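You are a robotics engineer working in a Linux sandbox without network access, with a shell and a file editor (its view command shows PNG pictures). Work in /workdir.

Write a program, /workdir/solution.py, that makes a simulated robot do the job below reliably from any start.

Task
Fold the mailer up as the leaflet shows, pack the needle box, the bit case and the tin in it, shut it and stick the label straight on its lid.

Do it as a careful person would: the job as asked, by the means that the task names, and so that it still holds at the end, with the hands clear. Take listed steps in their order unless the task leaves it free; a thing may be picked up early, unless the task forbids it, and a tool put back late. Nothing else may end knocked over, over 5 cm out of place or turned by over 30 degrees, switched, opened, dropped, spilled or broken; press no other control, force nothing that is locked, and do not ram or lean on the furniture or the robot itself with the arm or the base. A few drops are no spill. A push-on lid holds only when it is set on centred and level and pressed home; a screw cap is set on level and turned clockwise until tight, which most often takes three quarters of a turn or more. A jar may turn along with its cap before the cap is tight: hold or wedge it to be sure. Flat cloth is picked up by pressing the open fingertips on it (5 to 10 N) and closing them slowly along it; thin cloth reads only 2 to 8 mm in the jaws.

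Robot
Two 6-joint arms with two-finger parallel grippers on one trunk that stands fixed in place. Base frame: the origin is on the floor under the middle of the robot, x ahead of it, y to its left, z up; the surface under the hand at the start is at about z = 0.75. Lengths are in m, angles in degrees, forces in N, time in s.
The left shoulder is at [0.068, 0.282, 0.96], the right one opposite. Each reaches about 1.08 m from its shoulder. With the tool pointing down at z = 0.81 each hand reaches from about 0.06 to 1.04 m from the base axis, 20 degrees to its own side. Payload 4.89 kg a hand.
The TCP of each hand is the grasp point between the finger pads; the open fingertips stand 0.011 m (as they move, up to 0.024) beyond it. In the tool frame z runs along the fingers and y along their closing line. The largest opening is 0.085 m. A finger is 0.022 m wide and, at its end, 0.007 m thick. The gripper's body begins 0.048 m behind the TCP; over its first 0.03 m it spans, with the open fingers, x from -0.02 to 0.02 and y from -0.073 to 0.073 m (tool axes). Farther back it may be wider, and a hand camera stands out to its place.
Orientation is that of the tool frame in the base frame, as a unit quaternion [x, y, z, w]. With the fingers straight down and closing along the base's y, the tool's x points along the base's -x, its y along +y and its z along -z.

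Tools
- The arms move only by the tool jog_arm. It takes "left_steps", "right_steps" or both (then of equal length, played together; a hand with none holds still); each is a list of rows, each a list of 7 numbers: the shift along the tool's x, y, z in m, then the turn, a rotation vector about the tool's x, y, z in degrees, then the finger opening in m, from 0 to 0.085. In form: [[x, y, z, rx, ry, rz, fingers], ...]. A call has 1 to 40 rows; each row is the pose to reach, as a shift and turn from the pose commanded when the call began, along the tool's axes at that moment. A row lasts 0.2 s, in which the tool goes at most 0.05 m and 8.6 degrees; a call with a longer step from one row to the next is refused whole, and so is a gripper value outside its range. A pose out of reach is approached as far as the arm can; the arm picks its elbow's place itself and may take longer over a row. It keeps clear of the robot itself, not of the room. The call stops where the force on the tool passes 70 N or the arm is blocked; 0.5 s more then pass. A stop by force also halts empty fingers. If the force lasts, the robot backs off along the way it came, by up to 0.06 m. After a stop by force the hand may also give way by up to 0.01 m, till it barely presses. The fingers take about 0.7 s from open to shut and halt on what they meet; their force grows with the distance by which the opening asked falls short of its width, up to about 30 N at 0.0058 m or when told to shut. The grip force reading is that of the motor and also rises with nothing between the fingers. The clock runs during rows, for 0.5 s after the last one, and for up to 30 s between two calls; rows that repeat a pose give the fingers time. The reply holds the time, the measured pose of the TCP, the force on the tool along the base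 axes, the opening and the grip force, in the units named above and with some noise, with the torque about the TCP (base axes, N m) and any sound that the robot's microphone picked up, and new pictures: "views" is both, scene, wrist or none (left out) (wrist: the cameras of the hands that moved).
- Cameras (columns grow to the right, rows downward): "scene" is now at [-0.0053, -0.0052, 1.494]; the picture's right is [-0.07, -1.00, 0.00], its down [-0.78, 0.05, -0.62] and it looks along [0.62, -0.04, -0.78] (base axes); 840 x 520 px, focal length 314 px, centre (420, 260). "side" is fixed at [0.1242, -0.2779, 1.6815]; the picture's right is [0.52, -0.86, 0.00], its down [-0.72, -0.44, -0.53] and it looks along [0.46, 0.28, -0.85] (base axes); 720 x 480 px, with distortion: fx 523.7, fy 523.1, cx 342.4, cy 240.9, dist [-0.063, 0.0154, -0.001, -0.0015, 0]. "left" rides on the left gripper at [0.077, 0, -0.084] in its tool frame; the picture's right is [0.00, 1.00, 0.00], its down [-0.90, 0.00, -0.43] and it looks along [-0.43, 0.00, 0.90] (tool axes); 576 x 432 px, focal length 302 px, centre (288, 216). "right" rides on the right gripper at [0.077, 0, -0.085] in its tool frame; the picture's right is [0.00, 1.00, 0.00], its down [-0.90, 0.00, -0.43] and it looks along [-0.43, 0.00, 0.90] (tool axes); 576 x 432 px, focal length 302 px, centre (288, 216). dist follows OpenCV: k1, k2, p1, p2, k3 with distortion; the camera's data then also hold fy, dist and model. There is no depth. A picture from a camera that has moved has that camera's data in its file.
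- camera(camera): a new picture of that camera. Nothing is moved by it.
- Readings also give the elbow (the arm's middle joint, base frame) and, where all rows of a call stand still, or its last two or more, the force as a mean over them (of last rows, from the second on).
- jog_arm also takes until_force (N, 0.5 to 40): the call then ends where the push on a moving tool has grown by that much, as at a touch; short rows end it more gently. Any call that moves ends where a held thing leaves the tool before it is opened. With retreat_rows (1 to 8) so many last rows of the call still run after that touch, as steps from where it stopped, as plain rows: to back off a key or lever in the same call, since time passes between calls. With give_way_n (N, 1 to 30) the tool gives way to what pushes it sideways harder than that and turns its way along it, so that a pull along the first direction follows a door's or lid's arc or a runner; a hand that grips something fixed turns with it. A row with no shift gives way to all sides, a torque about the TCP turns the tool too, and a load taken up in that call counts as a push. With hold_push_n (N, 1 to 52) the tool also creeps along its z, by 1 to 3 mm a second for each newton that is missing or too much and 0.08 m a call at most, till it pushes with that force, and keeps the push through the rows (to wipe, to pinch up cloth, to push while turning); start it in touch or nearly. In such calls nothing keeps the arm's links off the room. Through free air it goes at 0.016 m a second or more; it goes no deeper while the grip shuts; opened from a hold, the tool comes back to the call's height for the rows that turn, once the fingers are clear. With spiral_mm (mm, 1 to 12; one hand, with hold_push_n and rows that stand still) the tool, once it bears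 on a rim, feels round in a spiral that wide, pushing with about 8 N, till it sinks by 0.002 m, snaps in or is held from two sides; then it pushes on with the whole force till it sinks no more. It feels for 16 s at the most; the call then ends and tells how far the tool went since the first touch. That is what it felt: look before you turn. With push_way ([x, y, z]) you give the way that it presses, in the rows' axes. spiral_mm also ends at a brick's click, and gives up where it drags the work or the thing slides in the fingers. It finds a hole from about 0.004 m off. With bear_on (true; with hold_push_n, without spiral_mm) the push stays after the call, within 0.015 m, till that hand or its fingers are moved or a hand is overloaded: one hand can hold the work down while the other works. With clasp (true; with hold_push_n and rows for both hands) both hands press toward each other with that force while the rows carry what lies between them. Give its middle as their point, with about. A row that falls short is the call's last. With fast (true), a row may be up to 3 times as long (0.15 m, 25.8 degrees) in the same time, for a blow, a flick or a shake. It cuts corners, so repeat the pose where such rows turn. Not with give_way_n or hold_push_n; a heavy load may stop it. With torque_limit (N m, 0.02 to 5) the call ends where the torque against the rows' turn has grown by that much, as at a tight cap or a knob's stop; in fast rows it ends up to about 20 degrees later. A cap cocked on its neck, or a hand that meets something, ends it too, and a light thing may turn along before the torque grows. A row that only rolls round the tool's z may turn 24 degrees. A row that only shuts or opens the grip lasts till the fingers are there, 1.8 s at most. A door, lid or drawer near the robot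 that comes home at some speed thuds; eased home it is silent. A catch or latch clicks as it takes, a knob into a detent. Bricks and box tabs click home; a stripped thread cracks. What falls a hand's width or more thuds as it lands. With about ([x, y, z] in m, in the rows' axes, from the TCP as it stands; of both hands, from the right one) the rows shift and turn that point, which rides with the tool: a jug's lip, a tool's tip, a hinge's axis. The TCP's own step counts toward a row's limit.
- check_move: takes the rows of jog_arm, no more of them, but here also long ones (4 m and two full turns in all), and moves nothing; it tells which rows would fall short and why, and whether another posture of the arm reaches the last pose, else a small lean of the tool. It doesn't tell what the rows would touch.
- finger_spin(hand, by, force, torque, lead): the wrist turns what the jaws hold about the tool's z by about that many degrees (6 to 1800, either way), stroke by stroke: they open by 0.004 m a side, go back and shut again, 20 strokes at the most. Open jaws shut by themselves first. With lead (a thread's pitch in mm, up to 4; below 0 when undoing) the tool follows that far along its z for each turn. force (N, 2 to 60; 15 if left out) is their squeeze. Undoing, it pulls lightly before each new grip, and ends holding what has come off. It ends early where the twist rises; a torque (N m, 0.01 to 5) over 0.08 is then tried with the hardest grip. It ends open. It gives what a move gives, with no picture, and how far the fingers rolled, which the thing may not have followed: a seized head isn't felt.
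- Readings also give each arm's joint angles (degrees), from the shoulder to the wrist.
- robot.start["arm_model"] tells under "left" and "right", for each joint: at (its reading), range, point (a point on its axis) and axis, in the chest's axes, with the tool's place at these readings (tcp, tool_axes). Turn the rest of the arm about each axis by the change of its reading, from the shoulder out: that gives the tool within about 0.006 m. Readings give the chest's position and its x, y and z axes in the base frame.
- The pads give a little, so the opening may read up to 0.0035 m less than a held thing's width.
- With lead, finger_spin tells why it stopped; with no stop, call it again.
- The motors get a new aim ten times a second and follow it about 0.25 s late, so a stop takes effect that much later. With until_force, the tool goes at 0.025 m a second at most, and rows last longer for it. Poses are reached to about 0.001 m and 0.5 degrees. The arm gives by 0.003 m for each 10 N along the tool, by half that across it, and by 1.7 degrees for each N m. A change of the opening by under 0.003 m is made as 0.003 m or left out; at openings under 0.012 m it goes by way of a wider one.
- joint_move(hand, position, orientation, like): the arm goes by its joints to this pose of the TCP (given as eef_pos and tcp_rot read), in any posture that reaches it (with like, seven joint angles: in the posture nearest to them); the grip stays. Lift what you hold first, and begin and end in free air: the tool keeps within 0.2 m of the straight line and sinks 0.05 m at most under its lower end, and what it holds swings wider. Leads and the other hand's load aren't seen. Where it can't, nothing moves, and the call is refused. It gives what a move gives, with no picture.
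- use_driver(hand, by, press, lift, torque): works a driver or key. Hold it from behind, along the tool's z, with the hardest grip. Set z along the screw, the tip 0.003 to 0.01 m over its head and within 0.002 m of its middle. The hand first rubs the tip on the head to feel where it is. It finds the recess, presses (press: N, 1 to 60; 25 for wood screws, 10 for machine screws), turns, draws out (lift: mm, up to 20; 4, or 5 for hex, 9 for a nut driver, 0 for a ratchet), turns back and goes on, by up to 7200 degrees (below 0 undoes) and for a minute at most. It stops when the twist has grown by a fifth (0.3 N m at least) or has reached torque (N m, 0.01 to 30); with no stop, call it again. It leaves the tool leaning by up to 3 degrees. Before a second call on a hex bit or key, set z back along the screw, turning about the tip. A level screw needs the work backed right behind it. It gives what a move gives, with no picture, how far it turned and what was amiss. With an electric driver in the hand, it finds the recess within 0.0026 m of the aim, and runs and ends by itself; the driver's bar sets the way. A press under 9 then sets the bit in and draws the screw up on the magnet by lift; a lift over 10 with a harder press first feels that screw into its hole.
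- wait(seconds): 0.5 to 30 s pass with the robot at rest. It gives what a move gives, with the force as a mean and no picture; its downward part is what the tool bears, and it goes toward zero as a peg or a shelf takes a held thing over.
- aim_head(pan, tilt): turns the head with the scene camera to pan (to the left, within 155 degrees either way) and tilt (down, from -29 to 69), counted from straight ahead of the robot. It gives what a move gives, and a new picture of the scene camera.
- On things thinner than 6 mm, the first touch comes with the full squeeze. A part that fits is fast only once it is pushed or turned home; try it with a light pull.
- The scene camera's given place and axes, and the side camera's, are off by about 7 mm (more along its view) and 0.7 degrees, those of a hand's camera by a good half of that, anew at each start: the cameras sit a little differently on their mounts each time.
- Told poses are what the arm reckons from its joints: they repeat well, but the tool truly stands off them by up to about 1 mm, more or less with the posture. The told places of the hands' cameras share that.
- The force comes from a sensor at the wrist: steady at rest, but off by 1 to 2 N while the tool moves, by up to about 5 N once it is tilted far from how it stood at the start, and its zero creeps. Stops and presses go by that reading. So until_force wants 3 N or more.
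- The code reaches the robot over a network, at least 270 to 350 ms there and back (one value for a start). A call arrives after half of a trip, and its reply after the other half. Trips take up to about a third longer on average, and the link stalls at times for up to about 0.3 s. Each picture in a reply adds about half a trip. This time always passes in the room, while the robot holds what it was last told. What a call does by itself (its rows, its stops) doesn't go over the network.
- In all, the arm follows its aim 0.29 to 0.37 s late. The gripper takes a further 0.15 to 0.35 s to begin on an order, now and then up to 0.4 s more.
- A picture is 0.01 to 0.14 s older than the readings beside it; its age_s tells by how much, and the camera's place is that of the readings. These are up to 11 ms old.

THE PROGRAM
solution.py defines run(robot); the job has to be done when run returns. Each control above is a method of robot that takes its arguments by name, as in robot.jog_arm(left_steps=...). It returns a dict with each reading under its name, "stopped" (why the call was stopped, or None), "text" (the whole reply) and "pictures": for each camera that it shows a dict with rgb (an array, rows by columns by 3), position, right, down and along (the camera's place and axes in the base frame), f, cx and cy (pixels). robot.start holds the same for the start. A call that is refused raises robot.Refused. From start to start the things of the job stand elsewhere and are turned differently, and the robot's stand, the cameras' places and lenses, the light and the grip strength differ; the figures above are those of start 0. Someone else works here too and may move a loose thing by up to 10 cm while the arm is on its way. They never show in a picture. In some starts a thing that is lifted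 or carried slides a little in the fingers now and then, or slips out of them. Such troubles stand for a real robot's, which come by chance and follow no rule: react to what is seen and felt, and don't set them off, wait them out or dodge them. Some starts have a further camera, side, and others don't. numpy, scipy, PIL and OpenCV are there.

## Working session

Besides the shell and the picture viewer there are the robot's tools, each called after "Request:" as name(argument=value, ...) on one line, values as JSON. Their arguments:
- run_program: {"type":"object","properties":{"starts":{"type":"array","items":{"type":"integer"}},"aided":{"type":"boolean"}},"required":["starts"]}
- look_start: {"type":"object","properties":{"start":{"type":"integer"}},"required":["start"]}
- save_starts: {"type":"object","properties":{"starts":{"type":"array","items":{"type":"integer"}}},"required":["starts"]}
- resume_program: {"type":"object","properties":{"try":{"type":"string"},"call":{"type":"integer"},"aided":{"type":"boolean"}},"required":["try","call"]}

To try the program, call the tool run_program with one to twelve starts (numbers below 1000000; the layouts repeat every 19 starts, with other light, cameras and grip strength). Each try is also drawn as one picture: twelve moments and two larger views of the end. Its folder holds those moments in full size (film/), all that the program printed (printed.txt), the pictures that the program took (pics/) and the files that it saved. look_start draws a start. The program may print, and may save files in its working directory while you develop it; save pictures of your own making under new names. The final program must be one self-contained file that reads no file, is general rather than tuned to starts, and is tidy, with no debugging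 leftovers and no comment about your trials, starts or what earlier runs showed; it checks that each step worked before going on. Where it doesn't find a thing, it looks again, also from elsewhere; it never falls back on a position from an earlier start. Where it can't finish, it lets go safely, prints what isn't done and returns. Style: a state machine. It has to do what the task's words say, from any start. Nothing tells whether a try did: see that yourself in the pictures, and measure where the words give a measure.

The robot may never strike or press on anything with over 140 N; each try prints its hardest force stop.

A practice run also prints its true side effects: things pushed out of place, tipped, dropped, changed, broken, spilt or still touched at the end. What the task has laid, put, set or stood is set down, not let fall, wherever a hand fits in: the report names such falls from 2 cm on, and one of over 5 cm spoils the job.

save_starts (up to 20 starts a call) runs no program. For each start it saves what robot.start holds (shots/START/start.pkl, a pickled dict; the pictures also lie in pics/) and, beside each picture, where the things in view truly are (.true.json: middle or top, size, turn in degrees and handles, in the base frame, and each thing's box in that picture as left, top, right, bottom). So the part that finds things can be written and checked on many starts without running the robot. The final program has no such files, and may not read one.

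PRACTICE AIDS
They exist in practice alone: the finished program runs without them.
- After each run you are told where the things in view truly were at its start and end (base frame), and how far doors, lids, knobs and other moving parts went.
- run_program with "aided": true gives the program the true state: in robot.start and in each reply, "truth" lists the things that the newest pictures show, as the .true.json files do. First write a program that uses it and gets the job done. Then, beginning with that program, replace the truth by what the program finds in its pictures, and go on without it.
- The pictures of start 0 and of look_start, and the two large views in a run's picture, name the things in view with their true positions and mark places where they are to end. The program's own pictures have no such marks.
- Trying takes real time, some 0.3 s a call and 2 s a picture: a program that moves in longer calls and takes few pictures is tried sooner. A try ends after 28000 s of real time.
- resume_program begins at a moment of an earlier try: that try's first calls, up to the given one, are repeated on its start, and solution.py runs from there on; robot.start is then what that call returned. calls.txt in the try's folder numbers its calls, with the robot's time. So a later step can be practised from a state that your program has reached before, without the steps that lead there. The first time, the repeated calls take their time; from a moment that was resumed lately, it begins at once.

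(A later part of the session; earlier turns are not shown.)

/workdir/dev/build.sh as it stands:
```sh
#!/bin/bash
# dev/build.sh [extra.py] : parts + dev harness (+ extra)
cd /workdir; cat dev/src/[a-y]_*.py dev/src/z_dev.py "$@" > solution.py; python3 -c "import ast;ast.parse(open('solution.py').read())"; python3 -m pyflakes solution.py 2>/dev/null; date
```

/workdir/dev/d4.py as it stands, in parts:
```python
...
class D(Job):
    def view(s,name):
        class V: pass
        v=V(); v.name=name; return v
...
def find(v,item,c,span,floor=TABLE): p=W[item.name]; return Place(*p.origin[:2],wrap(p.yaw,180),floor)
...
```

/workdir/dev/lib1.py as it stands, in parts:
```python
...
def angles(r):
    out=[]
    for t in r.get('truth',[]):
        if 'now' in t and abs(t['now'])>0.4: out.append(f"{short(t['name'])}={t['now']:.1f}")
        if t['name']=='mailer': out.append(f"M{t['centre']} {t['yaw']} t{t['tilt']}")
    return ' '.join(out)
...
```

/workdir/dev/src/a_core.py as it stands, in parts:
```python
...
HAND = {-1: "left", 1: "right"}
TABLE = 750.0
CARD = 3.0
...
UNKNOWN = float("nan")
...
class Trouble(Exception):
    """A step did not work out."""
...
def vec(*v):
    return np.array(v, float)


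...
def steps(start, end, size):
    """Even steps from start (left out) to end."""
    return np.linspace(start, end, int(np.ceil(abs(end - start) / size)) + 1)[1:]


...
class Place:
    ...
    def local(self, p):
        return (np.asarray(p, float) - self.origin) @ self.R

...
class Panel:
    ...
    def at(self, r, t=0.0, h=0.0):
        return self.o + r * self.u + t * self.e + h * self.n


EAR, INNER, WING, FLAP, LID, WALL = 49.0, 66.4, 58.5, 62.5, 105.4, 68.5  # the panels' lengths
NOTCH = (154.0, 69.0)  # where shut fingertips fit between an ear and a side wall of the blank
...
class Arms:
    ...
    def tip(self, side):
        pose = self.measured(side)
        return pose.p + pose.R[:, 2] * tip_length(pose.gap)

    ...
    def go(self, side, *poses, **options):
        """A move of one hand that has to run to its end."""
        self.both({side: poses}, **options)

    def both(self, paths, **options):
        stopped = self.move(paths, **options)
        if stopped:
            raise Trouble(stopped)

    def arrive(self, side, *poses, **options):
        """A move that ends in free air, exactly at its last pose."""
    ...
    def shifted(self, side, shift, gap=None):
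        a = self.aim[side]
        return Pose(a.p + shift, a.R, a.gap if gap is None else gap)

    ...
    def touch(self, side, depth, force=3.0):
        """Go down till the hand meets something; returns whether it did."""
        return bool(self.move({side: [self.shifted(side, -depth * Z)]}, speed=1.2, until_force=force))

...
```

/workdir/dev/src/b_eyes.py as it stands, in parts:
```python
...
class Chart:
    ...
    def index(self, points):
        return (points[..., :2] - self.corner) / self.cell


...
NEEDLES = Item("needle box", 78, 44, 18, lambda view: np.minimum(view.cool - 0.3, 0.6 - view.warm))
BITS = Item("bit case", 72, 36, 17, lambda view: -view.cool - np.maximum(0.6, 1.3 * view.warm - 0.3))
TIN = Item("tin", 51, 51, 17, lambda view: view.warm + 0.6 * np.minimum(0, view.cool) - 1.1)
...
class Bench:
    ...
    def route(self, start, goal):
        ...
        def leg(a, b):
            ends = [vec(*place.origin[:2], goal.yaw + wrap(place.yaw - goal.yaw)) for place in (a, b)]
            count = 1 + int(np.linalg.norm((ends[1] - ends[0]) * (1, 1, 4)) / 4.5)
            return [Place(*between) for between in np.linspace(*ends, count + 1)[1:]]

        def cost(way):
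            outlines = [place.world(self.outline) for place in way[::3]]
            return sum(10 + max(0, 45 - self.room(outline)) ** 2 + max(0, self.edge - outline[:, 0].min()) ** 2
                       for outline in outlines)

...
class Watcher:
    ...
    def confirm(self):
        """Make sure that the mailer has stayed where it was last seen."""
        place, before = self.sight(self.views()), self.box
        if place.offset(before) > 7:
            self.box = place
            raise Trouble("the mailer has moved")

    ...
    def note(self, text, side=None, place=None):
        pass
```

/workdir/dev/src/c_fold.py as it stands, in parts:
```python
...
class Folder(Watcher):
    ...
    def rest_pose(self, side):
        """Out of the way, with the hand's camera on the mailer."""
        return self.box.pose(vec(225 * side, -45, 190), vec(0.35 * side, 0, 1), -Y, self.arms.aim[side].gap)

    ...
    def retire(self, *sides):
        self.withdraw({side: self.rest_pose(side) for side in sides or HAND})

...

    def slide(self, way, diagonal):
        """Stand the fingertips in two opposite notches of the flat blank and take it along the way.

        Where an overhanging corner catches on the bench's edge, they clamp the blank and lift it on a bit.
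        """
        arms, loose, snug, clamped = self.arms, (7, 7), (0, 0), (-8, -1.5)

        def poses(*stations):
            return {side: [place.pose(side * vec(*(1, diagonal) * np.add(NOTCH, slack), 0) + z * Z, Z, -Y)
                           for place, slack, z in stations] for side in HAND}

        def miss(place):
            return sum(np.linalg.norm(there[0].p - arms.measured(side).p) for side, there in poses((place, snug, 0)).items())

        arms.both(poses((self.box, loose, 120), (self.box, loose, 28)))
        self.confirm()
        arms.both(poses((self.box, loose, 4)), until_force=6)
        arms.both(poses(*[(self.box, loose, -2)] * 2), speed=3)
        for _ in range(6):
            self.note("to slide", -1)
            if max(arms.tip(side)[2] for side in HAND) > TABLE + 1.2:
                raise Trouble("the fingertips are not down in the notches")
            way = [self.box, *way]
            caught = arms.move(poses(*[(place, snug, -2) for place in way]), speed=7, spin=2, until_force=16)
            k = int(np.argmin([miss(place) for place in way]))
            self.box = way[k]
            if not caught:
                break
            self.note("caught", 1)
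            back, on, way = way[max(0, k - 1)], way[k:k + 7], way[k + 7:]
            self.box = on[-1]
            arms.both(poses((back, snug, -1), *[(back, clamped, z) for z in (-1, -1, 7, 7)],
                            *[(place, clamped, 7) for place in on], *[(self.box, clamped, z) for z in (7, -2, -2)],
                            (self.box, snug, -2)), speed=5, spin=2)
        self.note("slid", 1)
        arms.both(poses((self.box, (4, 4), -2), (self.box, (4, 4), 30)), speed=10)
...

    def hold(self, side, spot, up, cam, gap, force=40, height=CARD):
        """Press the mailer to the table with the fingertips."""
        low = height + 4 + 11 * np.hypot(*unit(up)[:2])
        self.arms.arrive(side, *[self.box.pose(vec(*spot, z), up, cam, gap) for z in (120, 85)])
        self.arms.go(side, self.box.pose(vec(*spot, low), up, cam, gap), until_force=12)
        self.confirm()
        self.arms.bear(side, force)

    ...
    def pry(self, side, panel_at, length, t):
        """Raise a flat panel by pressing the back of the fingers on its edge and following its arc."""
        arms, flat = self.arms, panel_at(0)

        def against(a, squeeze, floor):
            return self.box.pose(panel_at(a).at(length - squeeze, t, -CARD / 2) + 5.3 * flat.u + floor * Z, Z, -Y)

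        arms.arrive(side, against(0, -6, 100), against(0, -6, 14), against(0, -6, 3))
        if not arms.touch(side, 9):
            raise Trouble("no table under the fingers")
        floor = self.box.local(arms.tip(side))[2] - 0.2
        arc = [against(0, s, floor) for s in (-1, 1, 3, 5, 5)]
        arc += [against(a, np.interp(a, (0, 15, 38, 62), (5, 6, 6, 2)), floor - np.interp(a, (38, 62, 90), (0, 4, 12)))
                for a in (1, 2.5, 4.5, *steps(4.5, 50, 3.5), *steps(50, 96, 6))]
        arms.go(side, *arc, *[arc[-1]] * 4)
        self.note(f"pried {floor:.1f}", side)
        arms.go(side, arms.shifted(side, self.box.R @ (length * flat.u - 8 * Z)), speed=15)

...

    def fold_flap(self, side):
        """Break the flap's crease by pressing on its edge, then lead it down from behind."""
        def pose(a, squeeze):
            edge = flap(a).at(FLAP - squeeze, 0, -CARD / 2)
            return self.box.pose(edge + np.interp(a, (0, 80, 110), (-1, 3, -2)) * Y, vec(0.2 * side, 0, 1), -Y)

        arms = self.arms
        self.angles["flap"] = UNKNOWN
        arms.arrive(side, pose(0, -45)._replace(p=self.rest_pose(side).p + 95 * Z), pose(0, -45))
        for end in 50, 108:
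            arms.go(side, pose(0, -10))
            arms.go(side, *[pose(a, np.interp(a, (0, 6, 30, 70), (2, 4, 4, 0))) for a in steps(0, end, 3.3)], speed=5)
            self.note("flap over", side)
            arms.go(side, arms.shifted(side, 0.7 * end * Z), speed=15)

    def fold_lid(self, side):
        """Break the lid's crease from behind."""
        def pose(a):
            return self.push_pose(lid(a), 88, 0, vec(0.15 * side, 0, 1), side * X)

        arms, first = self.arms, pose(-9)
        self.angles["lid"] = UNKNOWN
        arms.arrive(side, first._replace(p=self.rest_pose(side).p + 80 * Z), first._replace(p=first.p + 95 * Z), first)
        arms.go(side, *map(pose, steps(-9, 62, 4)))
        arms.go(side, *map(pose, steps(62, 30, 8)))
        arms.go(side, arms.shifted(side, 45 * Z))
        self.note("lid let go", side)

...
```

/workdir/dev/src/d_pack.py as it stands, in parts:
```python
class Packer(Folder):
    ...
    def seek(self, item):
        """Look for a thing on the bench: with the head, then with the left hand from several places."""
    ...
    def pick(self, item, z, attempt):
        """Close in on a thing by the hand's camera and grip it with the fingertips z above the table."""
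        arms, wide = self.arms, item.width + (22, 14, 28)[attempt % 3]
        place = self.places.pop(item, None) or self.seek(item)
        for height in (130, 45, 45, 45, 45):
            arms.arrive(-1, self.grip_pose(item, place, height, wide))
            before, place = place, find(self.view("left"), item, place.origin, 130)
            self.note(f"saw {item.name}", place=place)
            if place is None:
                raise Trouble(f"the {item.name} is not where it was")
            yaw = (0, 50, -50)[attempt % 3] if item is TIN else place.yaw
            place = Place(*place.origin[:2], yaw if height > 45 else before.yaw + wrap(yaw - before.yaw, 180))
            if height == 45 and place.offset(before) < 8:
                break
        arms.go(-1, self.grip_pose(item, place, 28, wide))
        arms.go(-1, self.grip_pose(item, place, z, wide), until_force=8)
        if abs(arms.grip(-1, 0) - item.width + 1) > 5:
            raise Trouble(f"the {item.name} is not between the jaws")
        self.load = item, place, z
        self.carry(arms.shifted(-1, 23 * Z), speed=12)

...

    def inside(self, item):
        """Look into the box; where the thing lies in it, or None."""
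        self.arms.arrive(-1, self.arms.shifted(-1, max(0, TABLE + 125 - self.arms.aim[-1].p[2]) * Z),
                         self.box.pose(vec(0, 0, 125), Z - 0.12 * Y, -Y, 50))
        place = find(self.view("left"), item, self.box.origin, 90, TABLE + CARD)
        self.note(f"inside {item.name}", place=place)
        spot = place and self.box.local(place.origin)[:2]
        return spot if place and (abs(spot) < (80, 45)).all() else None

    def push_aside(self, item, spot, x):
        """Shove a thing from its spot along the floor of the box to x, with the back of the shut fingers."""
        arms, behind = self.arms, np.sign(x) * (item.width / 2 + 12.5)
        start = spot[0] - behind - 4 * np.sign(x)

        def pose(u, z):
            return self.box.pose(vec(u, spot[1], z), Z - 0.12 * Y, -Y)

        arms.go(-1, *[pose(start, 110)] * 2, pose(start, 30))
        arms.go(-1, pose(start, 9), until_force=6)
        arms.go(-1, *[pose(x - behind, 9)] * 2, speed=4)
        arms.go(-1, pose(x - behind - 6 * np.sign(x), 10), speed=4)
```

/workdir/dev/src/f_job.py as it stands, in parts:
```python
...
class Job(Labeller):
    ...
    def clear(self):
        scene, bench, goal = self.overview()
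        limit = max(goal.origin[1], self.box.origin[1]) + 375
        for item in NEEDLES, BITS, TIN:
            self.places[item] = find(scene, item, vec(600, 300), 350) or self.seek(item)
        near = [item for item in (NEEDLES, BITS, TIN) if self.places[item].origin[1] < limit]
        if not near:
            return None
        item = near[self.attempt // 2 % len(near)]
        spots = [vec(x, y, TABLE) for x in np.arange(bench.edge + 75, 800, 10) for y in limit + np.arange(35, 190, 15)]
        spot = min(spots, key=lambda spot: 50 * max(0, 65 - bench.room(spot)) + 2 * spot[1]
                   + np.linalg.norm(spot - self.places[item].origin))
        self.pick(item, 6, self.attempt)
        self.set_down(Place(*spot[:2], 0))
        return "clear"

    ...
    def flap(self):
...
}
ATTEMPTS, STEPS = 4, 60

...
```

```bash
cd /workdir
python3 - <<'E'
p='dev/src/c_fold.py'; s=open(p).read()
a=s.index("    def slide(self"); b=s.index("    def hold(self")
s=s[:a]+'''    def slide(self, way, diagonal):
        """Clamp the flat blank between fingertips in two opposite notches and take it along the way."""
        arms, loose, clamped, floor = self.arms, (7, 7), (-7.5, -1.5), dict.fromkeys(HAND, 0.0)

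        def poses(*stations):
            return {side: [place.pose(side * vec(*(1, diagonal) * np.add(NOTCH, slack), 0) + (floor[side] + z) * Z, Z, -Y)
                           for place, slack, z in stations] for side in HAND}

        arms.both(poses((self.box, loose, 120), (self.box, loose, 28)))
        self.confirm()
        arms.both(poses((self.box, loose, 4)), until_force=6)
        for side in HAND:
            floor[side] = self.feel_table(side)
        arms.both(poses((self.box, loose, 0.8), *[(self.box, clamped, 0.8)] * 2), speed=4)
        self.note(f"to slide {floor[-1]:.1f} {floor[1]:.1f}", -1)
        arms.both(poses(*[(place, clamped, 0.8) for place in way]), speed=7, spin=2)
        self.box = way[-1]
        self.note("slid", 1)
        arms.both(poses((self.box, (4, 4), 1), (self.box, (4, 4), 30)), speed=10)
        self.retire()

    def feel_table(self, side):
        """Let the fingertips down on the bare table; returns its height as this hand reads it."""
        if not self.arms.touch(side, 9) or self.arms.tip(side)[2] > TABLE + 1.7:
            raise Trouble("no bare table under the fingers")
        return self.arms.tip(side)[2] - TABLE

'''+s[b:]
s=s.replace('''        if not arms.touch(side, 9):
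            raise Trouble("no table under the fingers")
        floor = self.box.local(arms.tip(side))[2] - 0.2
''','''        floor = self.feel_table(side) - 0.2
''')
a=s.index("    def fold_flap(self"); b=s.index("    def fold_lid(self")
s=s[:a]+'''    def fold_flap(self, side):
        """Press the flap's edge down along its arc, in two bites; a push from behind would bend the lid instead."""
        def pose(a, squeeze, behind):
            edge = flap(a).at(FLAP - squeeze, 0, -CARD / 2)
            return self.box.pose(edge + np.interp(a, (80, 110), (behind, -2)) * Y, vec(0.2 * side, 0, 1), -Y)

        arms, rest = self.arms, self.angles.get("flap", 0)
        self.angles["flap"] = UNKNOWN
        arms.arrive(side, pose(0, -45, 0)._replace(p=self.rest_pose(side).p + 95 * Z), pose(0, -45, 0))
        for start, end, behind in [(0, 45, 0), (18, 108, 5)][rest > 10:]:
            arms.go(side, pose(start, -10, behind))
            for e in (45,) if end == 45 else (50, 65, 80, 108):
                arms.go(side, *[pose(a, np.interp(a, (0, 6, 30, 70), (2, 4, 4, 0)), behind) for a in steps(start, e, 3.3)], speed=5)
                self.note(f"flap {e}", side); start = e
            arms.go(side, arms.shifted(side, 0.7 * end * Z), speed=15)

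'''+s[b:]
open(p,'w').write(s)
p='dev/src/b_eyes.py'; s=open(p).read()
s=s.replace("(1, 1, 4)) / 4.5)","(1, 1, 4)) / 7)").replace("way[::3]]","way[::2]]")
open(p,'w').write(s)
E
grep -h "pried" runs/034_start*/log.txt | awk '{print $3}' | sort -n | uniq -c | tr '\n' ';'; grep -B6 -A3 "not between" runs/034_start22/log.txt | cut -c1-160; grep -h -A1 "held thing left" runs/034_start{20,33,22}/log.txt | grep -A1 ^Could | cut -c1-140
```

```text
      1 -1.5;      1 -1.2;      1 -0.9;      1 -0.8;      4 -0.7;      4 -0.6;     12 -0.5;      8 -0.4;      8 -0.3;      3 -0.2;      1 -0.1;      1 -0.0;[104|66] sight 0.99 err 0.2 -0.6 -0.6
[104|66] STATE front wall
[104|69] sight 0.99 err 0.2 -0.6 -0.6
[115|73] sight 0.99 err -0.2 -0.6 -0.4
[130|77] pried -0.7 r[97,-81,36] F[1,0,0] g0
[135|80] to seize r[140,-108,51] F[2,0,0] g36
Could not raise the front wall: the panel is not between the jaws
[143|84] trouble l[-10,-81,6] F[2,-5,40] g26
[152|89] STATE front wall
[152|92] sight 0.98 err 0.4 -0.7 -0.6 STOP:stopped in row 1 (left hand): the held thing left the tool; the comman
Could not move the things out of the way: stopped in row 1 (left hand): the held thing left the tool; the commanded pose is now the measured
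[38|23] trouble l[-343,30,28] F[0,0,-1] g0 STOP:stopped in row 1 (left hand): the held thing left the tool; the comman
--
Could not move the things out of the way: stopped in row 1 (left hand): the held thing left the tool; the commanded pose is now the measured
[93|58] trouble l[-316,-135,25] F[0,0,0] g6 STOP:stopped in row 1 (left hand): the held thing left the tool; the comman
--
Could not pack the tin: stopped in row 6 (left hand): the held thing left the tool; the commanded pose is now the measured one
[742|387] trouble l[-418,56,29] F[-1,0,0] g22 STOP:stopped in row 6 (left hand): the held thing left the tool; the comman
```

```bash
cd /workdir && python3 - <<'E'
p='dev/src/d_pack.py'; s=open(p).read()
a=s.index("    def inside(self"); b=s.index("    def push_aside(self")
s=s[:a]+'''    def in_box(self, place):
        return place is not None and (abs(self.box.local(place.origin)[:2]) < (85, 50)).all()

    def inside(self, item):
        """Look into the box, if need be twice; where the thing lies in it, or None."""
        arms = self.arms
        for outlook in vec(0, 0, 125), vec(-15, 0, 160):
            arms.arrive(-1, arms.shifted(-1, max(0, TABLE + 125 - arms.aim[-1].p[2]) * Z),
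                        self.box.pose(outlook, Z - 0.12 * Y, -Y, 50))
            place = find(self.view("left"), item, self.box.origin, 90, TABLE + CARD)
            self.note(f"inside {item.name}", place=place)
            if self.in_box(place):
                return self.box.local(place.origin)[:2]
        return None

'''+s[b:]
s=s.replace('''        place = self.places.pop(item, None) or self.seek(item)
        for height''','''        place = self.places.pop(item, None) or self.seek(item)
        if self.in_box(place):
            raise Trouble(f"the {item.name} lies in the box, but is not seen from close by")
        for height''')
open(p,'w').write(s)
p='dev/src/f_job.py'; s=open(p).read()
s=s.replace('''        near = [item for item in (NEEDLES, BITS, TIN) if self.places[item].origin[1] < limit]
        if not near:
            return None
        item = near[self.attempt // 2 % len(near)]
''','''        near = sorted((-place.origin[1], item) for item, place in self.places.items() if place.origin[1] < limit)
        if not near:
            return None
        _, item = near[self.attempt // 2 % len(near)]
''')
s=s.replace("ATTEMPTS, STEPS = 4, 60","ATTEMPTS, STEPS = 6, 70")
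open(p,'w').write(s)
E
dev/build.sh; python3 dev/d4.py 8 p 13 8 2>&1 | cut -c1-200 | grep -v "side\b"
```

```text
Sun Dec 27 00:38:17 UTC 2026
## 13
  [325] right ears seize:729<square_wall: r:card=6
  [326] right ears seize:730<square_wall: r:card=6
  end None 744 [465. 120. 750.]
## 8
  [319] right ears seize:729<square_wall: r:card=6
  [320] right ears seize:730<square_wall: r:card=6
  end None 737 [610. 120. 750.]
```

```bash
cd /workdir && sed -i 's/        if self.in_box(place):\n            raise/X/' dev/src/d_pack.py && python3 - <<'E'
p='dev/src/d_pack.py'; s=open(p).read()
s=s.replace("        if self.in_box(place):\n            raise","        if self.angles and self.in_box(place):\n            raise")
open(p,'w').write(s)
E
dev/build.sh
```

```text
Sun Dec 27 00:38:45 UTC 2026
```

Request:
run_program(starts=[21,27,28,29,31,34,37,32,33,20,30,24], aided=true)

```text
start 21: the program ran to its end; ended at 1104 s after 608 calls; force stops 0; side effects: none; picture: runs/036_start21/film.png
truly, at the start (base frame, m): mailer middle [0.743, 0.028, 0.752], turned -99.0 degrees; needle box middle [0.906, 0.268, 0.759], turned 163.0 degrees; mailer inside top [0.747, 0.028, 0.753], turned -99.0 degrees; bit case middle [0.766, 0.399, 0.758], turned 46.0 degrees; tin middle [0.659, 0.423, 0.758], turned 56.0 degrees; label middle [0.767, -0.277, 0.826], turned -59.0 degrees; mailer right front ear middle [0.639, -0.076, 0.752], turned to 0.0 degrees (shut 90.0, open 0.0); mailer right inner wall middle [0.711, -0.176, 0.752], turned to -0.0 degrees (shut 90.0, open 0.0); mailer right wall top middle [0.717, -0.14, 0.752], turned to -0.0 degrees (shut 90.0, open 0.0); mailer right outer wall middle [0.723, -0.103, 0.752], turned to 0.0 degrees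 (shut 90.0, open 0.0); mailer front wall middle [0.656, 0.041, 0.752], turned to -0.0 degrees (shut 90.0, open 0.0); mailer left front ear middle [0.675, 0.159, 0.752], turned to 0.0 degrees (shut 90.0, open 0.0); mailer left inner wall middle [0.774, 0.232, 0.752], turned to -0.0 degrees (shut 90.0, open 0.0); mailer left wall top middle [0.768, 0.196, 0.752], turned to -0.0 degrees (shut 90.0, open 0.0); mailer left outer wall middle [0.763, 0.159, 0.752], turned to 0.0 degrees (shut 90.0, open 0.0); label feeder middle [0.82, -0.246, 0.787], turned -59.0 degrees
truly, at the end (base frame, m): mailer middle [0.662, 0.107, 0.751], turned -97.0 degrees; needle box middle [0.67, 0.162, 0.762], turned 174.0 degrees; mailer inside top [0.666, 0.107, 0.753], turned -97.0 degrees; bit case middle [0.66, 0.051, 0.761], turned -4.0 degrees; tin middle [0.661, 0.104, 0.761], turned 50.0 degrees; label middle [0.659, 0.086, 0.819], turned -97.0 degrees; mailer left wall top middle [0.672, 0.202, 0.82], turned to 85.7 degrees (shut 90.0, open 0.0); mailer right wall top middle [0.651, 0.012, 0.82], turned to 84.2 degrees (shut 90.0, open 0.0); mailer left front ear middle [0.642, 0.205, 0.784], turned to 89.5 degrees (shut 90.0, open 0.0); mailer right front ear middle [0.62, 0.016, 0.784], turned to 89.7 degrees (shut 90.0, open 0.0); mailer left outer wall middle [0.673, 0.205, 0.786], turned to 89.6 degrees (shut 90.0, open 0.0); mailer right outer wall middle [0.65, 0.009, 0.786], turned to 89.6 degrees (shut 90.0, open 0.0); mailer left lid wing middle [0.673, 0.193, 0.792], turned to 91.8 degrees (shut 90.0, open 0.0); mailer left inner wall middle [0.672, 0.198, 0.787], turned to 93.6 degrees (shut 90.0, open 0.0); mailer right inner wall middle [0.651, 0.016, 0.787],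 turned to 95.2 degrees (shut 90.0, open 0.0); mailer right lid wing middle [0.653, 0.022, 0.792], turned to 93.5 degrees (shut 90.0, open 0.0)
truly, parts that move: mailer right front ear turns from 90 (shut) to 0 (open) degrees: 0 at the start, -34.2 to 161.3 on the way, 89.7 at the end; mailer right inner wall turns from 90 (shut) to 0 (open) degrees: -0 at the start, -0.2 to 127 on the way, 95.2 at the end; mailer right wall top turns from 90 (shut) to 0 (open) degrees: -0 at the start, -2.9 to 85.4 on the way, 84.2 at the end; mailer right outer wall turns from 90 (shut) to 0 (open) degrees: 0 at the start, -0.1 to 90.4 on the way, 89.6 at the end; mailer front wall turns from 90 (shut) to 0 (open) degrees: -0 at the start, -0 to 147.1 on the way, 89.3 at the end; mailer left front ear turns from 90 (shut) to 0 (open) degrees: 0 at the start, -24.7 to 162.9 on the way, 89.5 at the end; mailer left inner wall turns from 90 (shut) to 0 (open) degrees: -0 at the start, -0 to 128 on the way, 93.6 at the end; mailer left wall top turns from 90 (shut) to 0 (open) degrees: -0 at the start, -2.9 to 87.6 on the way, 85.7 at the end
left undone: None

start 27: the program ran to its end; ended at 1149 s after 638 calls; force stops 0; side effects: none; picture: runs/036_start27/film.png
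truly, at the start (base frame, m): mailer middle [0.672, -0.054, 0.752], turned -90.0 degrees; needle box middle [0.772, 0.188, 0.759], turned -65.0 degrees; mailer inside top [0.676, -0.054, 0.753], turned -90.0 degrees; bit case middle [0.542, 0.142, 0.758], turned -89.0 degrees; tin middle [0.587, 0.241, 0.758], turned -147.0 degrees; label middle [0.732, -0.363, 0.826], turned -118.0 degrees; mailer left inner wall middle [0.673, 0.153, 0.752], turned to -0.0 degrees (shut 90.0, open 0.0); mailer right inner wall middle [0.671, -0.26, 0.752], turned to -0.0 degrees (shut 90.0, open 0.0); mailer right wall top middle [0.671, -0.224, 0.752], turned to -0.0 degrees (shut 90.0, open 0.0); mailer left wall top middle [0.672, 0.116, 0.752], turned to -0.0 degrees (shut 90.0, open 0.0); mailer right outer wall middle [0.671, -0.186, 0.752], turned to 0.0 degrees (shut 90.0, open 0.0); mailer right front ear middle [0.584, -0.172, 0.752], turned to 0.0 degrees (shut 90.0, open 0.0); label feeder middle [0.786, -0.392, 0.787], turned -118.0 degrees; mailer left outer wall middle [0.672, 0.079, 0.752], turned to 0.0 degrees (shut 90.0, open 0.0); mailer right back ear middle [0.758, -0.173, 0.752], turned to -0.0 degrees (shut 90.0, open 0.0); mailer left front ear middle [0.586, 0.065, 0.752], turned to 0.0 degrees (shut 90.0, open 0.0)
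truly, at the end (base frame, m): mailer middle [0.623, 0.103, 0.751], turned -93.0 degrees; needle box middle [0.626, 0.158, 0.762], turned -2.0 degrees; mailer inside top [0.627, 0.103, 0.753], turned -93.0 degrees; bit case middle [0.625, 0.044, 0.761], turned 0.0 degrees; tin middle [0.623, 0.1, 0.761], turned -149.0 degrees; label middle [0.62, 0.083, 0.819], turned -92.0 degrees; mailer right wall top middle [0.618, 0.008, 0.82], turned to 86.5 degrees (shut 90.0, open 0.0); mailer left wall top middle [0.627, 0.198, 0.82], turned to 86.3 degrees (shut 90.0, open 0.0); mailer left front ear middle [0.597, 0.199, 0.784], turned to 89.5 degrees (shut 90.0, open 0.0); mailer right front ear middle [0.588, 0.009, 0.784], turned to 89.6 degrees (shut 90.0, open 0.0); mailer left outer wall middle [0.627, 0.201, 0.786], turned to 89.6 degrees (shut 90.0, open 0.0); mailer right outer wall middle [0.618, 0.004, 0.786], turned to 89.6 degrees (shut 90.0, open 0.0); mailer right lid wing middle [0.62, 0.017, 0.792], turned to 92.3 degrees (shut 90.0, open 0.0); mailer left lid wing middle [0.628, 0.188, 0.792], turned to 93.6 degrees (shut 90.0, open 0.0); mailer left inner wall middle [0.627, 0.194, 0.787], turned to 93.1 degrees (shut 90.0, open 0.0); mailer right inner wall middle [0.618, 0.012, 0.786], turned to 92.8 degrees (shut 90.0, open 0.0)
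truly, parts that move: mailer left inner wall turns from 90 (shut) to 0 (open) degrees: -0 at the start, -0 to 129.4 on the way, 93.1 at the end; mailer right inner wall turns from 90 (shut) to 0 (open) degrees: -0 at the start, -0 to 126 on the way, 92.8 at the end; mailer right wall top turns from 90 (shut) to 0 (open) degrees: -0 at the start, -3 to 88.4 on the way, 86.5 at the end; mailer left wall top turns from 90 (shut) to 0 (open) degrees: -0 at the start, -3 to 88.6 on the way, 86.3 at the end; mailer right outer wall turns from 90 (shut) to 0 (open) degrees: 0 at the start, -0.1 to 90.4 on the way, 89.6 at the end; mailer right front ear turns from 90 (shut) to 0 (open) degrees: 0 at the start, -33.6 to 161.2 on the way, 89.6 at the end; mailer left outer wall turns from 90 (shut) to 0 (open) degrees: 0 at the start, 0 to 90.4 on the way, 89.6 at the end; mailer right back ear turns from 90 (shut) to 0 (open) degrees: -0 at the start, -13.2 to 158.6 on the way, 89.5 at the end
left undone: None

start 28: the program ran to its end; ended at 1171 s after 643 calls; force stops 0; side effects: none; picture: runs/036_start28/film.png
truly, at the start (base frame, m): mailer middle [0.548, 0.004, 0.752], turned -56.0 degrees; needle box middle [0.679, 0.324, 0.759], turned 52.0 degrees; mailer inside top [0.552, 0.006, 0.753], turned -56.0 degrees; bit case middle [0.548, 0.419, 0.758], turned -170.0 degrees; tin middle [0.516, 0.309, 0.758], turned -60.0 degrees; label middle [0.559, -0.369, 0.826], turned -59.0 degrees; mailer right front ear middle [0.543, -0.143, 0.752], turned to 0.0 degrees (shut 90.0, open 0.0); mailer right outer wall middle [0.622, -0.106, 0.752], turned to 0.0 degrees (shut 90.0, open 0.0); mailer right wall top middle [0.643, -0.137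, 0.752], turned to -0.0 degrees (shut 90.0, open 0.0); mailer front wall middle [0.475, -0.045, 0.752], turned to -0.0 degrees (shut 90.0, open 0.0); mailer left lid wing middle [0.631, 0.194, 0.751], turned to 0.0 degrees (shut 90.0, open 0.0); mailer right inner wall middle [0.663, -0.168, 0.752], turned to -0.0 degrees (shut 90.0, open 0.0); label feeder middle [0.612, -0.338, 0.787], turned -59.0 degrees; mailer left back ear middle [0.554, 0.151, 0.752], turned to -0.0 degrees (shut 90.0, open 0.0); mailer right back ear middle [0.686, -0.047, 0.752], turned to -0.0 degrees (shut 90.0, open 0.0); mailer back wall middle [0.622, 0.053, 0.752], turned to 0.0 degrees (shut 90.0, open 0.0)
truly, at the end (base frame, m): mailer middle [0.521, 0.103, 0.751], turned -90.0 degrees; needle box middle [0.522, 0.155, 0.762], turned 1.0 degrees; mailer inside top [0.525, 0.103, 0.753], turned -90.0 degrees; bit case middle [0.522, 0.044, 0.761], turned 178.0 degrees; tin middle [0.522, 0.097, 0.761], turned -34.0 degrees; label middle [0.52, 0.083, 0.819], turned -90.0 degrees; mailer left wall top middle [0.522, 0.198, 0.82], turned to 87.1 degrees (shut 90.0, open 0.0); mailer right wall top middle [0.521, 0.008, 0.82], turned to 85.6 degrees (shut 90.0, open 0.0); mailer left front ear middle [0.492, 0.198, 0.784], turned to 89.5 degrees (shut 90.0, open 0.0); mailer left outer wall middle [0.522, 0.201, 0.786], turned to 89.6 degrees (shut 90.0, open 0.0); mailer right front ear middle [0.49, 0.008, 0.784], turned to 89.7 degrees (shut 90.0, open 0.0); mailer right outer wall middle [0.521, 0.004, 0.786], turned to 89.6 degrees (shut 90.0, open 0.0); mailer left lid wing middle [0.524, 0.188, 0.792], turned to 94.3 degrees (shut 90.0, open 0.0); mailer left inner wall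 middle [0.522, 0.194, 0.786], turned to 92.3 degrees (shut 90.0, open 0.0); mailer right lid wing middle [0.522, 0.017, 0.792], turned to 92.9 degrees (shut 90.0, open 0.0); mailer right inner wall middle [0.521, 0.011, 0.787], turned to 93.8 degrees (shut 90.0, open 0.0)
truly, parts that move: mailer right front ear turns from 90 (shut) to 0 (open) degrees: 0 at the start, -33.7 to 160.7 on the way, 89.7 at the end; mailer right outer wall turns from 90 (shut) to 0 (open) degrees: 0 at the start, -0.1 to 90.4 on the way, 89.6 at the end; mailer right wall top turns from 90 (shut) to 0 (open) degrees: -0 at the start, -3.1 to 87.3 on the way, 85.6 at the end; mailer front wall turns from 90 (shut) to 0 (open) degrees: -0 at the start, -0 to 148.4 on the way, 89.3 at the end; mailer left lid wing turns from 90 (shut) to 0 (open) degrees: 0 at the start, 0 to 163.3 on the way, 94.3 at the end; mailer right inner wall turns from 90 (shut) to 0 (open) degrees: -0 at the start, -0.1 to 126.9 on the way, 93.8 at the end; mailer left back ear turns from 90 (shut) to 0 (open) degrees: -0 at the start, -33.2 to 158.3 on the way, 89.5 at the end; mailer right back ear turns from 90 (shut) to 0 (open) degrees: -0 at the start, -13.2 to 158.2 on the way, 89.5 at the end
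left undone: None

start 29: the program ran to its end; ended at 393 s after 254 calls; force stops 0; side effects: none; picture: runs/036_start29/film.png
truly, at the start (base frame, m): mailer middle [0.515, -0.089, 0.752], turned -97.0 degrees; needle box middle [0.399, 0.326, 0.759], turned 15.0 degrees; mailer inside top [0.519, -0.09, 0.753], turned -97.0 degrees; bit case middle [0.519, 0.242, 0.758], turned -130.0 degrees; tin middle [0.618, 0.368, 0.758], turned 10.0 degrees; label middle [0.552, -0.329, 0.826], turned -100.0 degrees; mailer back wall middle [0.602, -0.1, 0.752], turned to 0.0 degrees (shut 90.0, open 0.0); mailer right back ear middle [0.586, -0.218, 0.752], turned to -0.0 degrees (shut 90.0, open 0.0); mailer right outer wall middle [0.498, -0.221, 0.752], turned to 0.0 degrees (shut 90.0, open 0.0); mailer front wall middle [0.428, -0.079, 0.752], turned to -0.0 degrees (shut 90.0, open 0.0); mailer lid middle [0.688, -0.111, 0.751], turned to 0.0 degrees (shut 90.0, open 0.0); mailer right wall top middle [0.494, -0.258, 0.752], turned to -0.0 degrees (shut 90.0, open 0.0); mailer right front ear middle [0.414, -0.197, 0.752], turned to 0.0 degrees (shut 90.0, open 0.0); mailer left back ear middle [0.615, 0.018, 0.752], turned to -0.0 degrees (shut 90.0, open 0.0); mailer right lid wing middle [0.674, -0.222, 0.751], turned to 0.0 degrees (shut 90.0, open 0.0); mailer left outer wall middle [0.531, 0.042, 0.752], turned to 0.0 degrees (shut 90.0, open 0.0)
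truly, at the end (base frame, m): mailer middle [0.452, 0.083, 0.752], turned -88.0 degrees; needle box middle [0.431, 0.53, 0.759], turned 0.0 degrees; mailer inside top [0.456, 0.084, 0.753], turned -88.0 degrees; bit case middle [0.728, 0.531, 0.758], turned 180.0 degrees; tin middle [0.617, 0.53, 0.758], turned 10.0 degrees; label middle [0.552, -0.329, 0.826], turned -100.0 degrees; mailer right inner wall middle [0.459, -0.123, 0.752], turned to -0.0 degrees (shut 90.0, open 0.0); mailer left inner wall middle [0.446, 0.29, 0.752], turned to 0.0 degrees (shut 90.0, open 0.0); mailer left wall top middle [0.448, 0.253, 0.752], turned to -0.0 degrees (shut 90.0, open 0.0); mailer right wall top middle [0.457, -0.086, 0.752], turned to 0.5 degrees (shut 90.0, open 0.0); mailer left outer wall middle [0.449, 0.216, 0.752], turned to 0.0 degrees (shut 90.0, open 0.0); mailer right outer wall middle [0.456, -0.049, 0.752], turned to 0.0 degrees (shut 90.0, open 0.0); mailer right front ear middle [0.369, -0.038, 0.752], turned to 0.0 degrees (shut 90.0, open 0.0); mailer left front ear middle [0.362, 0.2, 0.752], turned to 0.0 degrees (shut 90.0, open 0.0); mailer left back ear middle [0.536, 0.205, 0.752], turned to 0.2 degrees (shut 90.0, open 0.0); mailer right back ear middle [0.543, -0.033, 0.752], turned to 0.1 degrees (shut 90.0, open 0.0)
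truly, parts that move: mailer back wall turns from 90 (shut) to 0 (open) degrees: 0 at the start, 0 to 0 on the way, -0 at the end; mailer right back ear turns from 90 (shut) to 0 (open) degrees: -0 at the start, -0 to 0.1 on the way, 0.1 at the end; mailer right outer wall turns from 90 (shut) to 0 (open) degrees: 0 at the start, 0 to 0 on the way, 0 at the end; mailer front wall turns from 90 (shut) to 0 (open) degrees: -0 at the start, -0 to -0 on the way, 0 at the end; mailer lid turns from 90 (shut) to 0 (open) degrees: 0 at the start, 0 to 0 on the way, 0 at the end; mailer right wall top turns from 90 (shut) to 0 (open) degrees: -0 at the start, -0 to 0.6 on the way, 0.5 at the end; mailer right front ear turns from 90 (shut) to 0 (open) degrees: 0 at the start, -0.2 to 0.1 on the way, 0 at the end; mailer left back ear turns from 90 (shut) to 0 (open) degrees: -0 at the start, -0 to 1.1 on the way, 0.2 at the end
left undone: square

start 31: the program ran to its end; ended at 1109 s after 602 calls; force stops 0; side effects: none; picture: runs/036_start31/film.png
truly, at the start (base frame, m): mailer middle [0.521, 0.069, 0.752], turned -82.0 degrees; needle box middle [0.41, 0.445, 0.759], turned -46.0 degrees; mailer inside top [0.525, 0.07, 0.753], turned -82.0 degrees; bit case middle [0.696, 0.316, 0.758], turned -15.0 degrees; tin middle [0.658, 0.397, 0.758], turned 58.0 degrees; label middle [0.633, -0.272, 0.826], turned -91.0 degrees; mailer right outer wall middle [0.54, -0.062, 0.752], turned to 0.0 degrees (shut 90.0, open 0.0); mailer right wall top middle [0.545, -0.099, 0.752], turned to -0.0 degrees (shut 90.0, open 0.0); mailer right back ear middle [0.624, -0.036, 0.752], turned to -0.0 degrees (shut 90.0, open 0.0); mailer right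 inner wall middle [0.551, -0.135, 0.752], turned to -0.0 degrees (shut 90.0, open 0.0); mailer right front ear middle [0.452, -0.061, 0.752], turned to 0.0 degrees (shut 90.0, open 0.0); mailer left inner wall middle [0.491, 0.273, 0.752], turned to -0.0 degrees (shut 90.0, open 0.0); mailer back wall middle [0.608, 0.082, 0.752], turned to 0.0 degrees (shut 90.0, open 0.0); mailer right lid wing middle [0.709, -0.017, 0.751], turned to 0.0 degrees (shut 90.0, open 0.0); mailer front wall middle [0.434, 0.056, 0.752], turned to -0.0 degrees (shut 90.0, open 0.0); mailer left wall top middle [0.496, 0.237, 0.752], turned to -0.0 degrees (shut 90.0, open 0.0)
truly, at the end (base frame, m): mailer middle [0.468, 0.107, 0.751], turned -94.0 degrees; needle box middle [0.475, 0.161, 0.762], turned -3.0 degrees; mailer inside top [0.472, 0.107, 0.753], turned -94.0 degrees; bit case middle [0.467, 0.05, 0.761], turned -4.0 degrees; tin middle [0.467, 0.103, 0.761], turned 52.0 degrees; label middle [0.466, 0.088, 0.819], turned -95.0 degrees; mailer left wall top middle [0.475, 0.202, 0.819], turned to 90.5 degrees (shut 90.0, open 0.0); mailer right wall top middle [0.461, 0.012, 0.82], turned to 86.8 degrees (shut 90.0, open 0.0); mailer right front ear middle [0.431, 0.014, 0.784], turned to 89.7 degrees (shut 90.0, open 0.0); mailer left front ear middle [0.444, 0.204, 0.784], turned to 89.5 degrees (shut 90.0, open 0.0); mailer left outer wall middle [0.475, 0.205, 0.786], turned to 89.6 degrees (shut 90.0, open 0.0); mailer right outer wall middle [0.461, 0.009, 0.786], turned to 89.6 degrees (shut 90.0, open 0.0); mailer left lid wing middle [0.476, 0.192, 0.792], turned to 93.2 degrees (shut 90.0, open 0.0); mailer right lid wing middle [0.463, 0.022, 0.792], turned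 to 93.7 degrees (shut 90.0, open 0.0); mailer right inner wall middle [0.461, 0.016, 0.786], turned to 92.6 degrees (shut 90.0, open 0.0); mailer left inner wall middle [0.474, 0.198, 0.786], turned to 88.9 degrees (shut 90.0, open 0.0)
truly, parts that move: mailer right outer wall turns from 90 (shut) to 0 (open) degrees: 0 at the start, -0.1 to 90.4 on the way, 89.6 at the end; mailer right wall top turns from 90 (shut) to 0 (open) degrees: -0 at the start, -3.1 to 88.5 on the way, 86.8 at the end; mailer right back ear turns from 90 (shut) to 0 (open) degrees: -0 at the start, -13.2 to 158.3 on the way, 89.5 at the end; mailer right inner wall turns from 90 (shut) to 0 (open) degrees: -0 at the start, -0 to 129 on the way, 92.6 at the end; mailer right front ear turns from 90 (shut) to 0 (open) degrees: 0 at the start, -33.8 to 161.3 on the way, 89.7 at the end; mailer left inner wall turns from 90 (shut) to 0 (open) degrees: -0 at the start, -0 to 125.8 on the way, 88.9 at the end; mailer back wall turns from 90 (shut) to 0 (open) degrees: 0 at the start, -0.1 to 148 on the way, 91 at the end; mailer right lid wing turns from 90 (shut) to 0 (open) degrees: 0 at the start, 0 to 162.8 on the way, 93.7 at the end
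left undone: None

start 34: the program ran to its end; ended at 1029 s after 549 calls; force stops 0; side effects: none; picture: runs/036_start34/film.png
truly, at the start (base frame, m): mailer middle [0.632, -0.062, 0.752], turned -87.0 degrees; needle box middle [0.61, 0.32, 0.759], turned -118.0 degrees; mailer inside top [0.636, -0.061, 0.753], turned -87.0 degrees; bit case middle [0.772, 0.245, 0.758], turned 95.0 degrees; tin middle [0.741, 0.143, 0.758], turned 146.0 degrees; label middle [0.805, -0.351, 0.826], turned -92.0 degrees; mailer right inner wall middle [0.645, -0.268, 0.752], turned to -0.0 degrees (shut 90.0, open 0.0); mailer right wall top middle [0.643, -0.231, 0.752], turned to -0.0 degrees (shut 90.0, open 0.0); mailer right outer wall middle [0.641, -0.194, 0.752], turned to 0.0 degrees (shut 90.0, open 0.0); mailer right front ear middle [0.553, -0.185, 0.752], turned to 0.0 degrees (shut 90.0, open 0.0); mailer left inner wall middle [0.62, 0.145, 0.752], turned to -0.0 degrees (shut 90.0, open 0.0); mailer right back ear middle [0.726, -0.175, 0.752], turned to -0.0 degrees (shut 90.0, open 0.0); label feeder middle [0.866, -0.352, 0.787], turned -92.0 degrees; mailer left wall top middle [0.622, 0.108, 0.752], turned to -0.0 degrees (shut 90.0, open 0.0); mailer right lid wing middle [0.813, -0.163, 0.751], turned to 0.0 degrees (shut 90.0, open 0.0); mailer left outer wall middle [0.624, 0.071, 0.752], turned to 0.0 degrees (shut 90.0, open 0.0)
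truly, at the end (base frame, m): mailer middle [0.622, 0.121, 0.751], turned -90.0 degrees; needle box middle [0.62, 0.176, 0.762], turned -179.0 degrees; mailer inside top [0.626, 0.121, 0.753], turned -90.0 degrees; bit case middle [0.625, 0.061, 0.761], turned -179.0 degrees; tin middle [0.62, 0.117, 0.761], turned 147.0 degrees; label middle [0.622, 0.103, 0.819], turned -89.0 degrees; mailer left wall top middle [0.621, 0.217, 0.82], turned to 86.9 degrees (shut 90.0, open 0.0); mailer right wall top middle [0.623, 0.026, 0.82], turned to 86.9 degrees (shut 90.0, open 0.0); mailer left front ear middle [0.591, 0.216, 0.784], turned to 89.5 degrees (shut 90.0, open 0.0); mailer left outer wall middle [0.621, 0.22, 0.786], turned to 89.6 degrees (shut 90.0, open 0.0); mailer right front ear middle [0.592, 0.026, 0.784], turned to 89.7 degrees (shut 90.0, open 0.0); mailer right outer wall middle [0.623, 0.023, 0.786], turned to 89.6 degrees (shut 90.0, open 0.0); mailer left inner wall middle [0.621, 0.213, 0.786], turned to 92.5 degrees (shut 90.0, open 0.0); mailer left lid wing middle [0.623, 0.206, 0.792], turned to 94.5 degrees (shut 90.0, open 0.0); mailer right inner wall middle [0.623, 0.03, 0.786], turned to 92.5 degrees (shut 90.0, open 0.0); mailer right lid wing middle [0.624, 0.036, 0.792], turned to 94.7 degrees (shut 90.0, open 0.0)
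truly, parts that move: mailer right inner wall turns from 90 (shut) to 0 (open) degrees: -0 at the start, -0 to 125.4 on the way, 92.5 at the end; mailer right wall top turns from 90 (shut) to 0 (open) degrees: -0 at the start, -3 to 88.8 on the way, 86.9 at the end; mailer right outer wall turns from 90 (shut) to 0 (open) degrees: 0 at the start, -0.1 to 90.4 on the way, 89.6 at the end; mailer right front ear turns from 90 (shut) to 0 (open) degrees: 0 at the start, -32.9 to 161 on the way, 89.7 at the end; mailer left inner wall turns from 90 (shut) to 0 (open) degrees: -0 at the start, -0 to 128.1 on the way, 92.5 at the end; mailer right back ear turns from 90 (shut) to 0 (open) degrees: -0 at the start, -13.8 to 158.6 on the way, 89.5 at the end; mailer left wall top turns from 90 (shut) to 0 (open) degrees: -0 at the start, -2.9 to 89.1 on the way, 86.9 at the end; mailer right lid wing turns from 90 (shut) to 0 (open) degrees: 0 at the start, 0 to 163.1 on the way, 94.7 at the end
left undone: None

start 37: the program ran to its end; ended at 1194 s after 650 calls; force stops 0; side effects: none; picture: runs/036_start37/film.png
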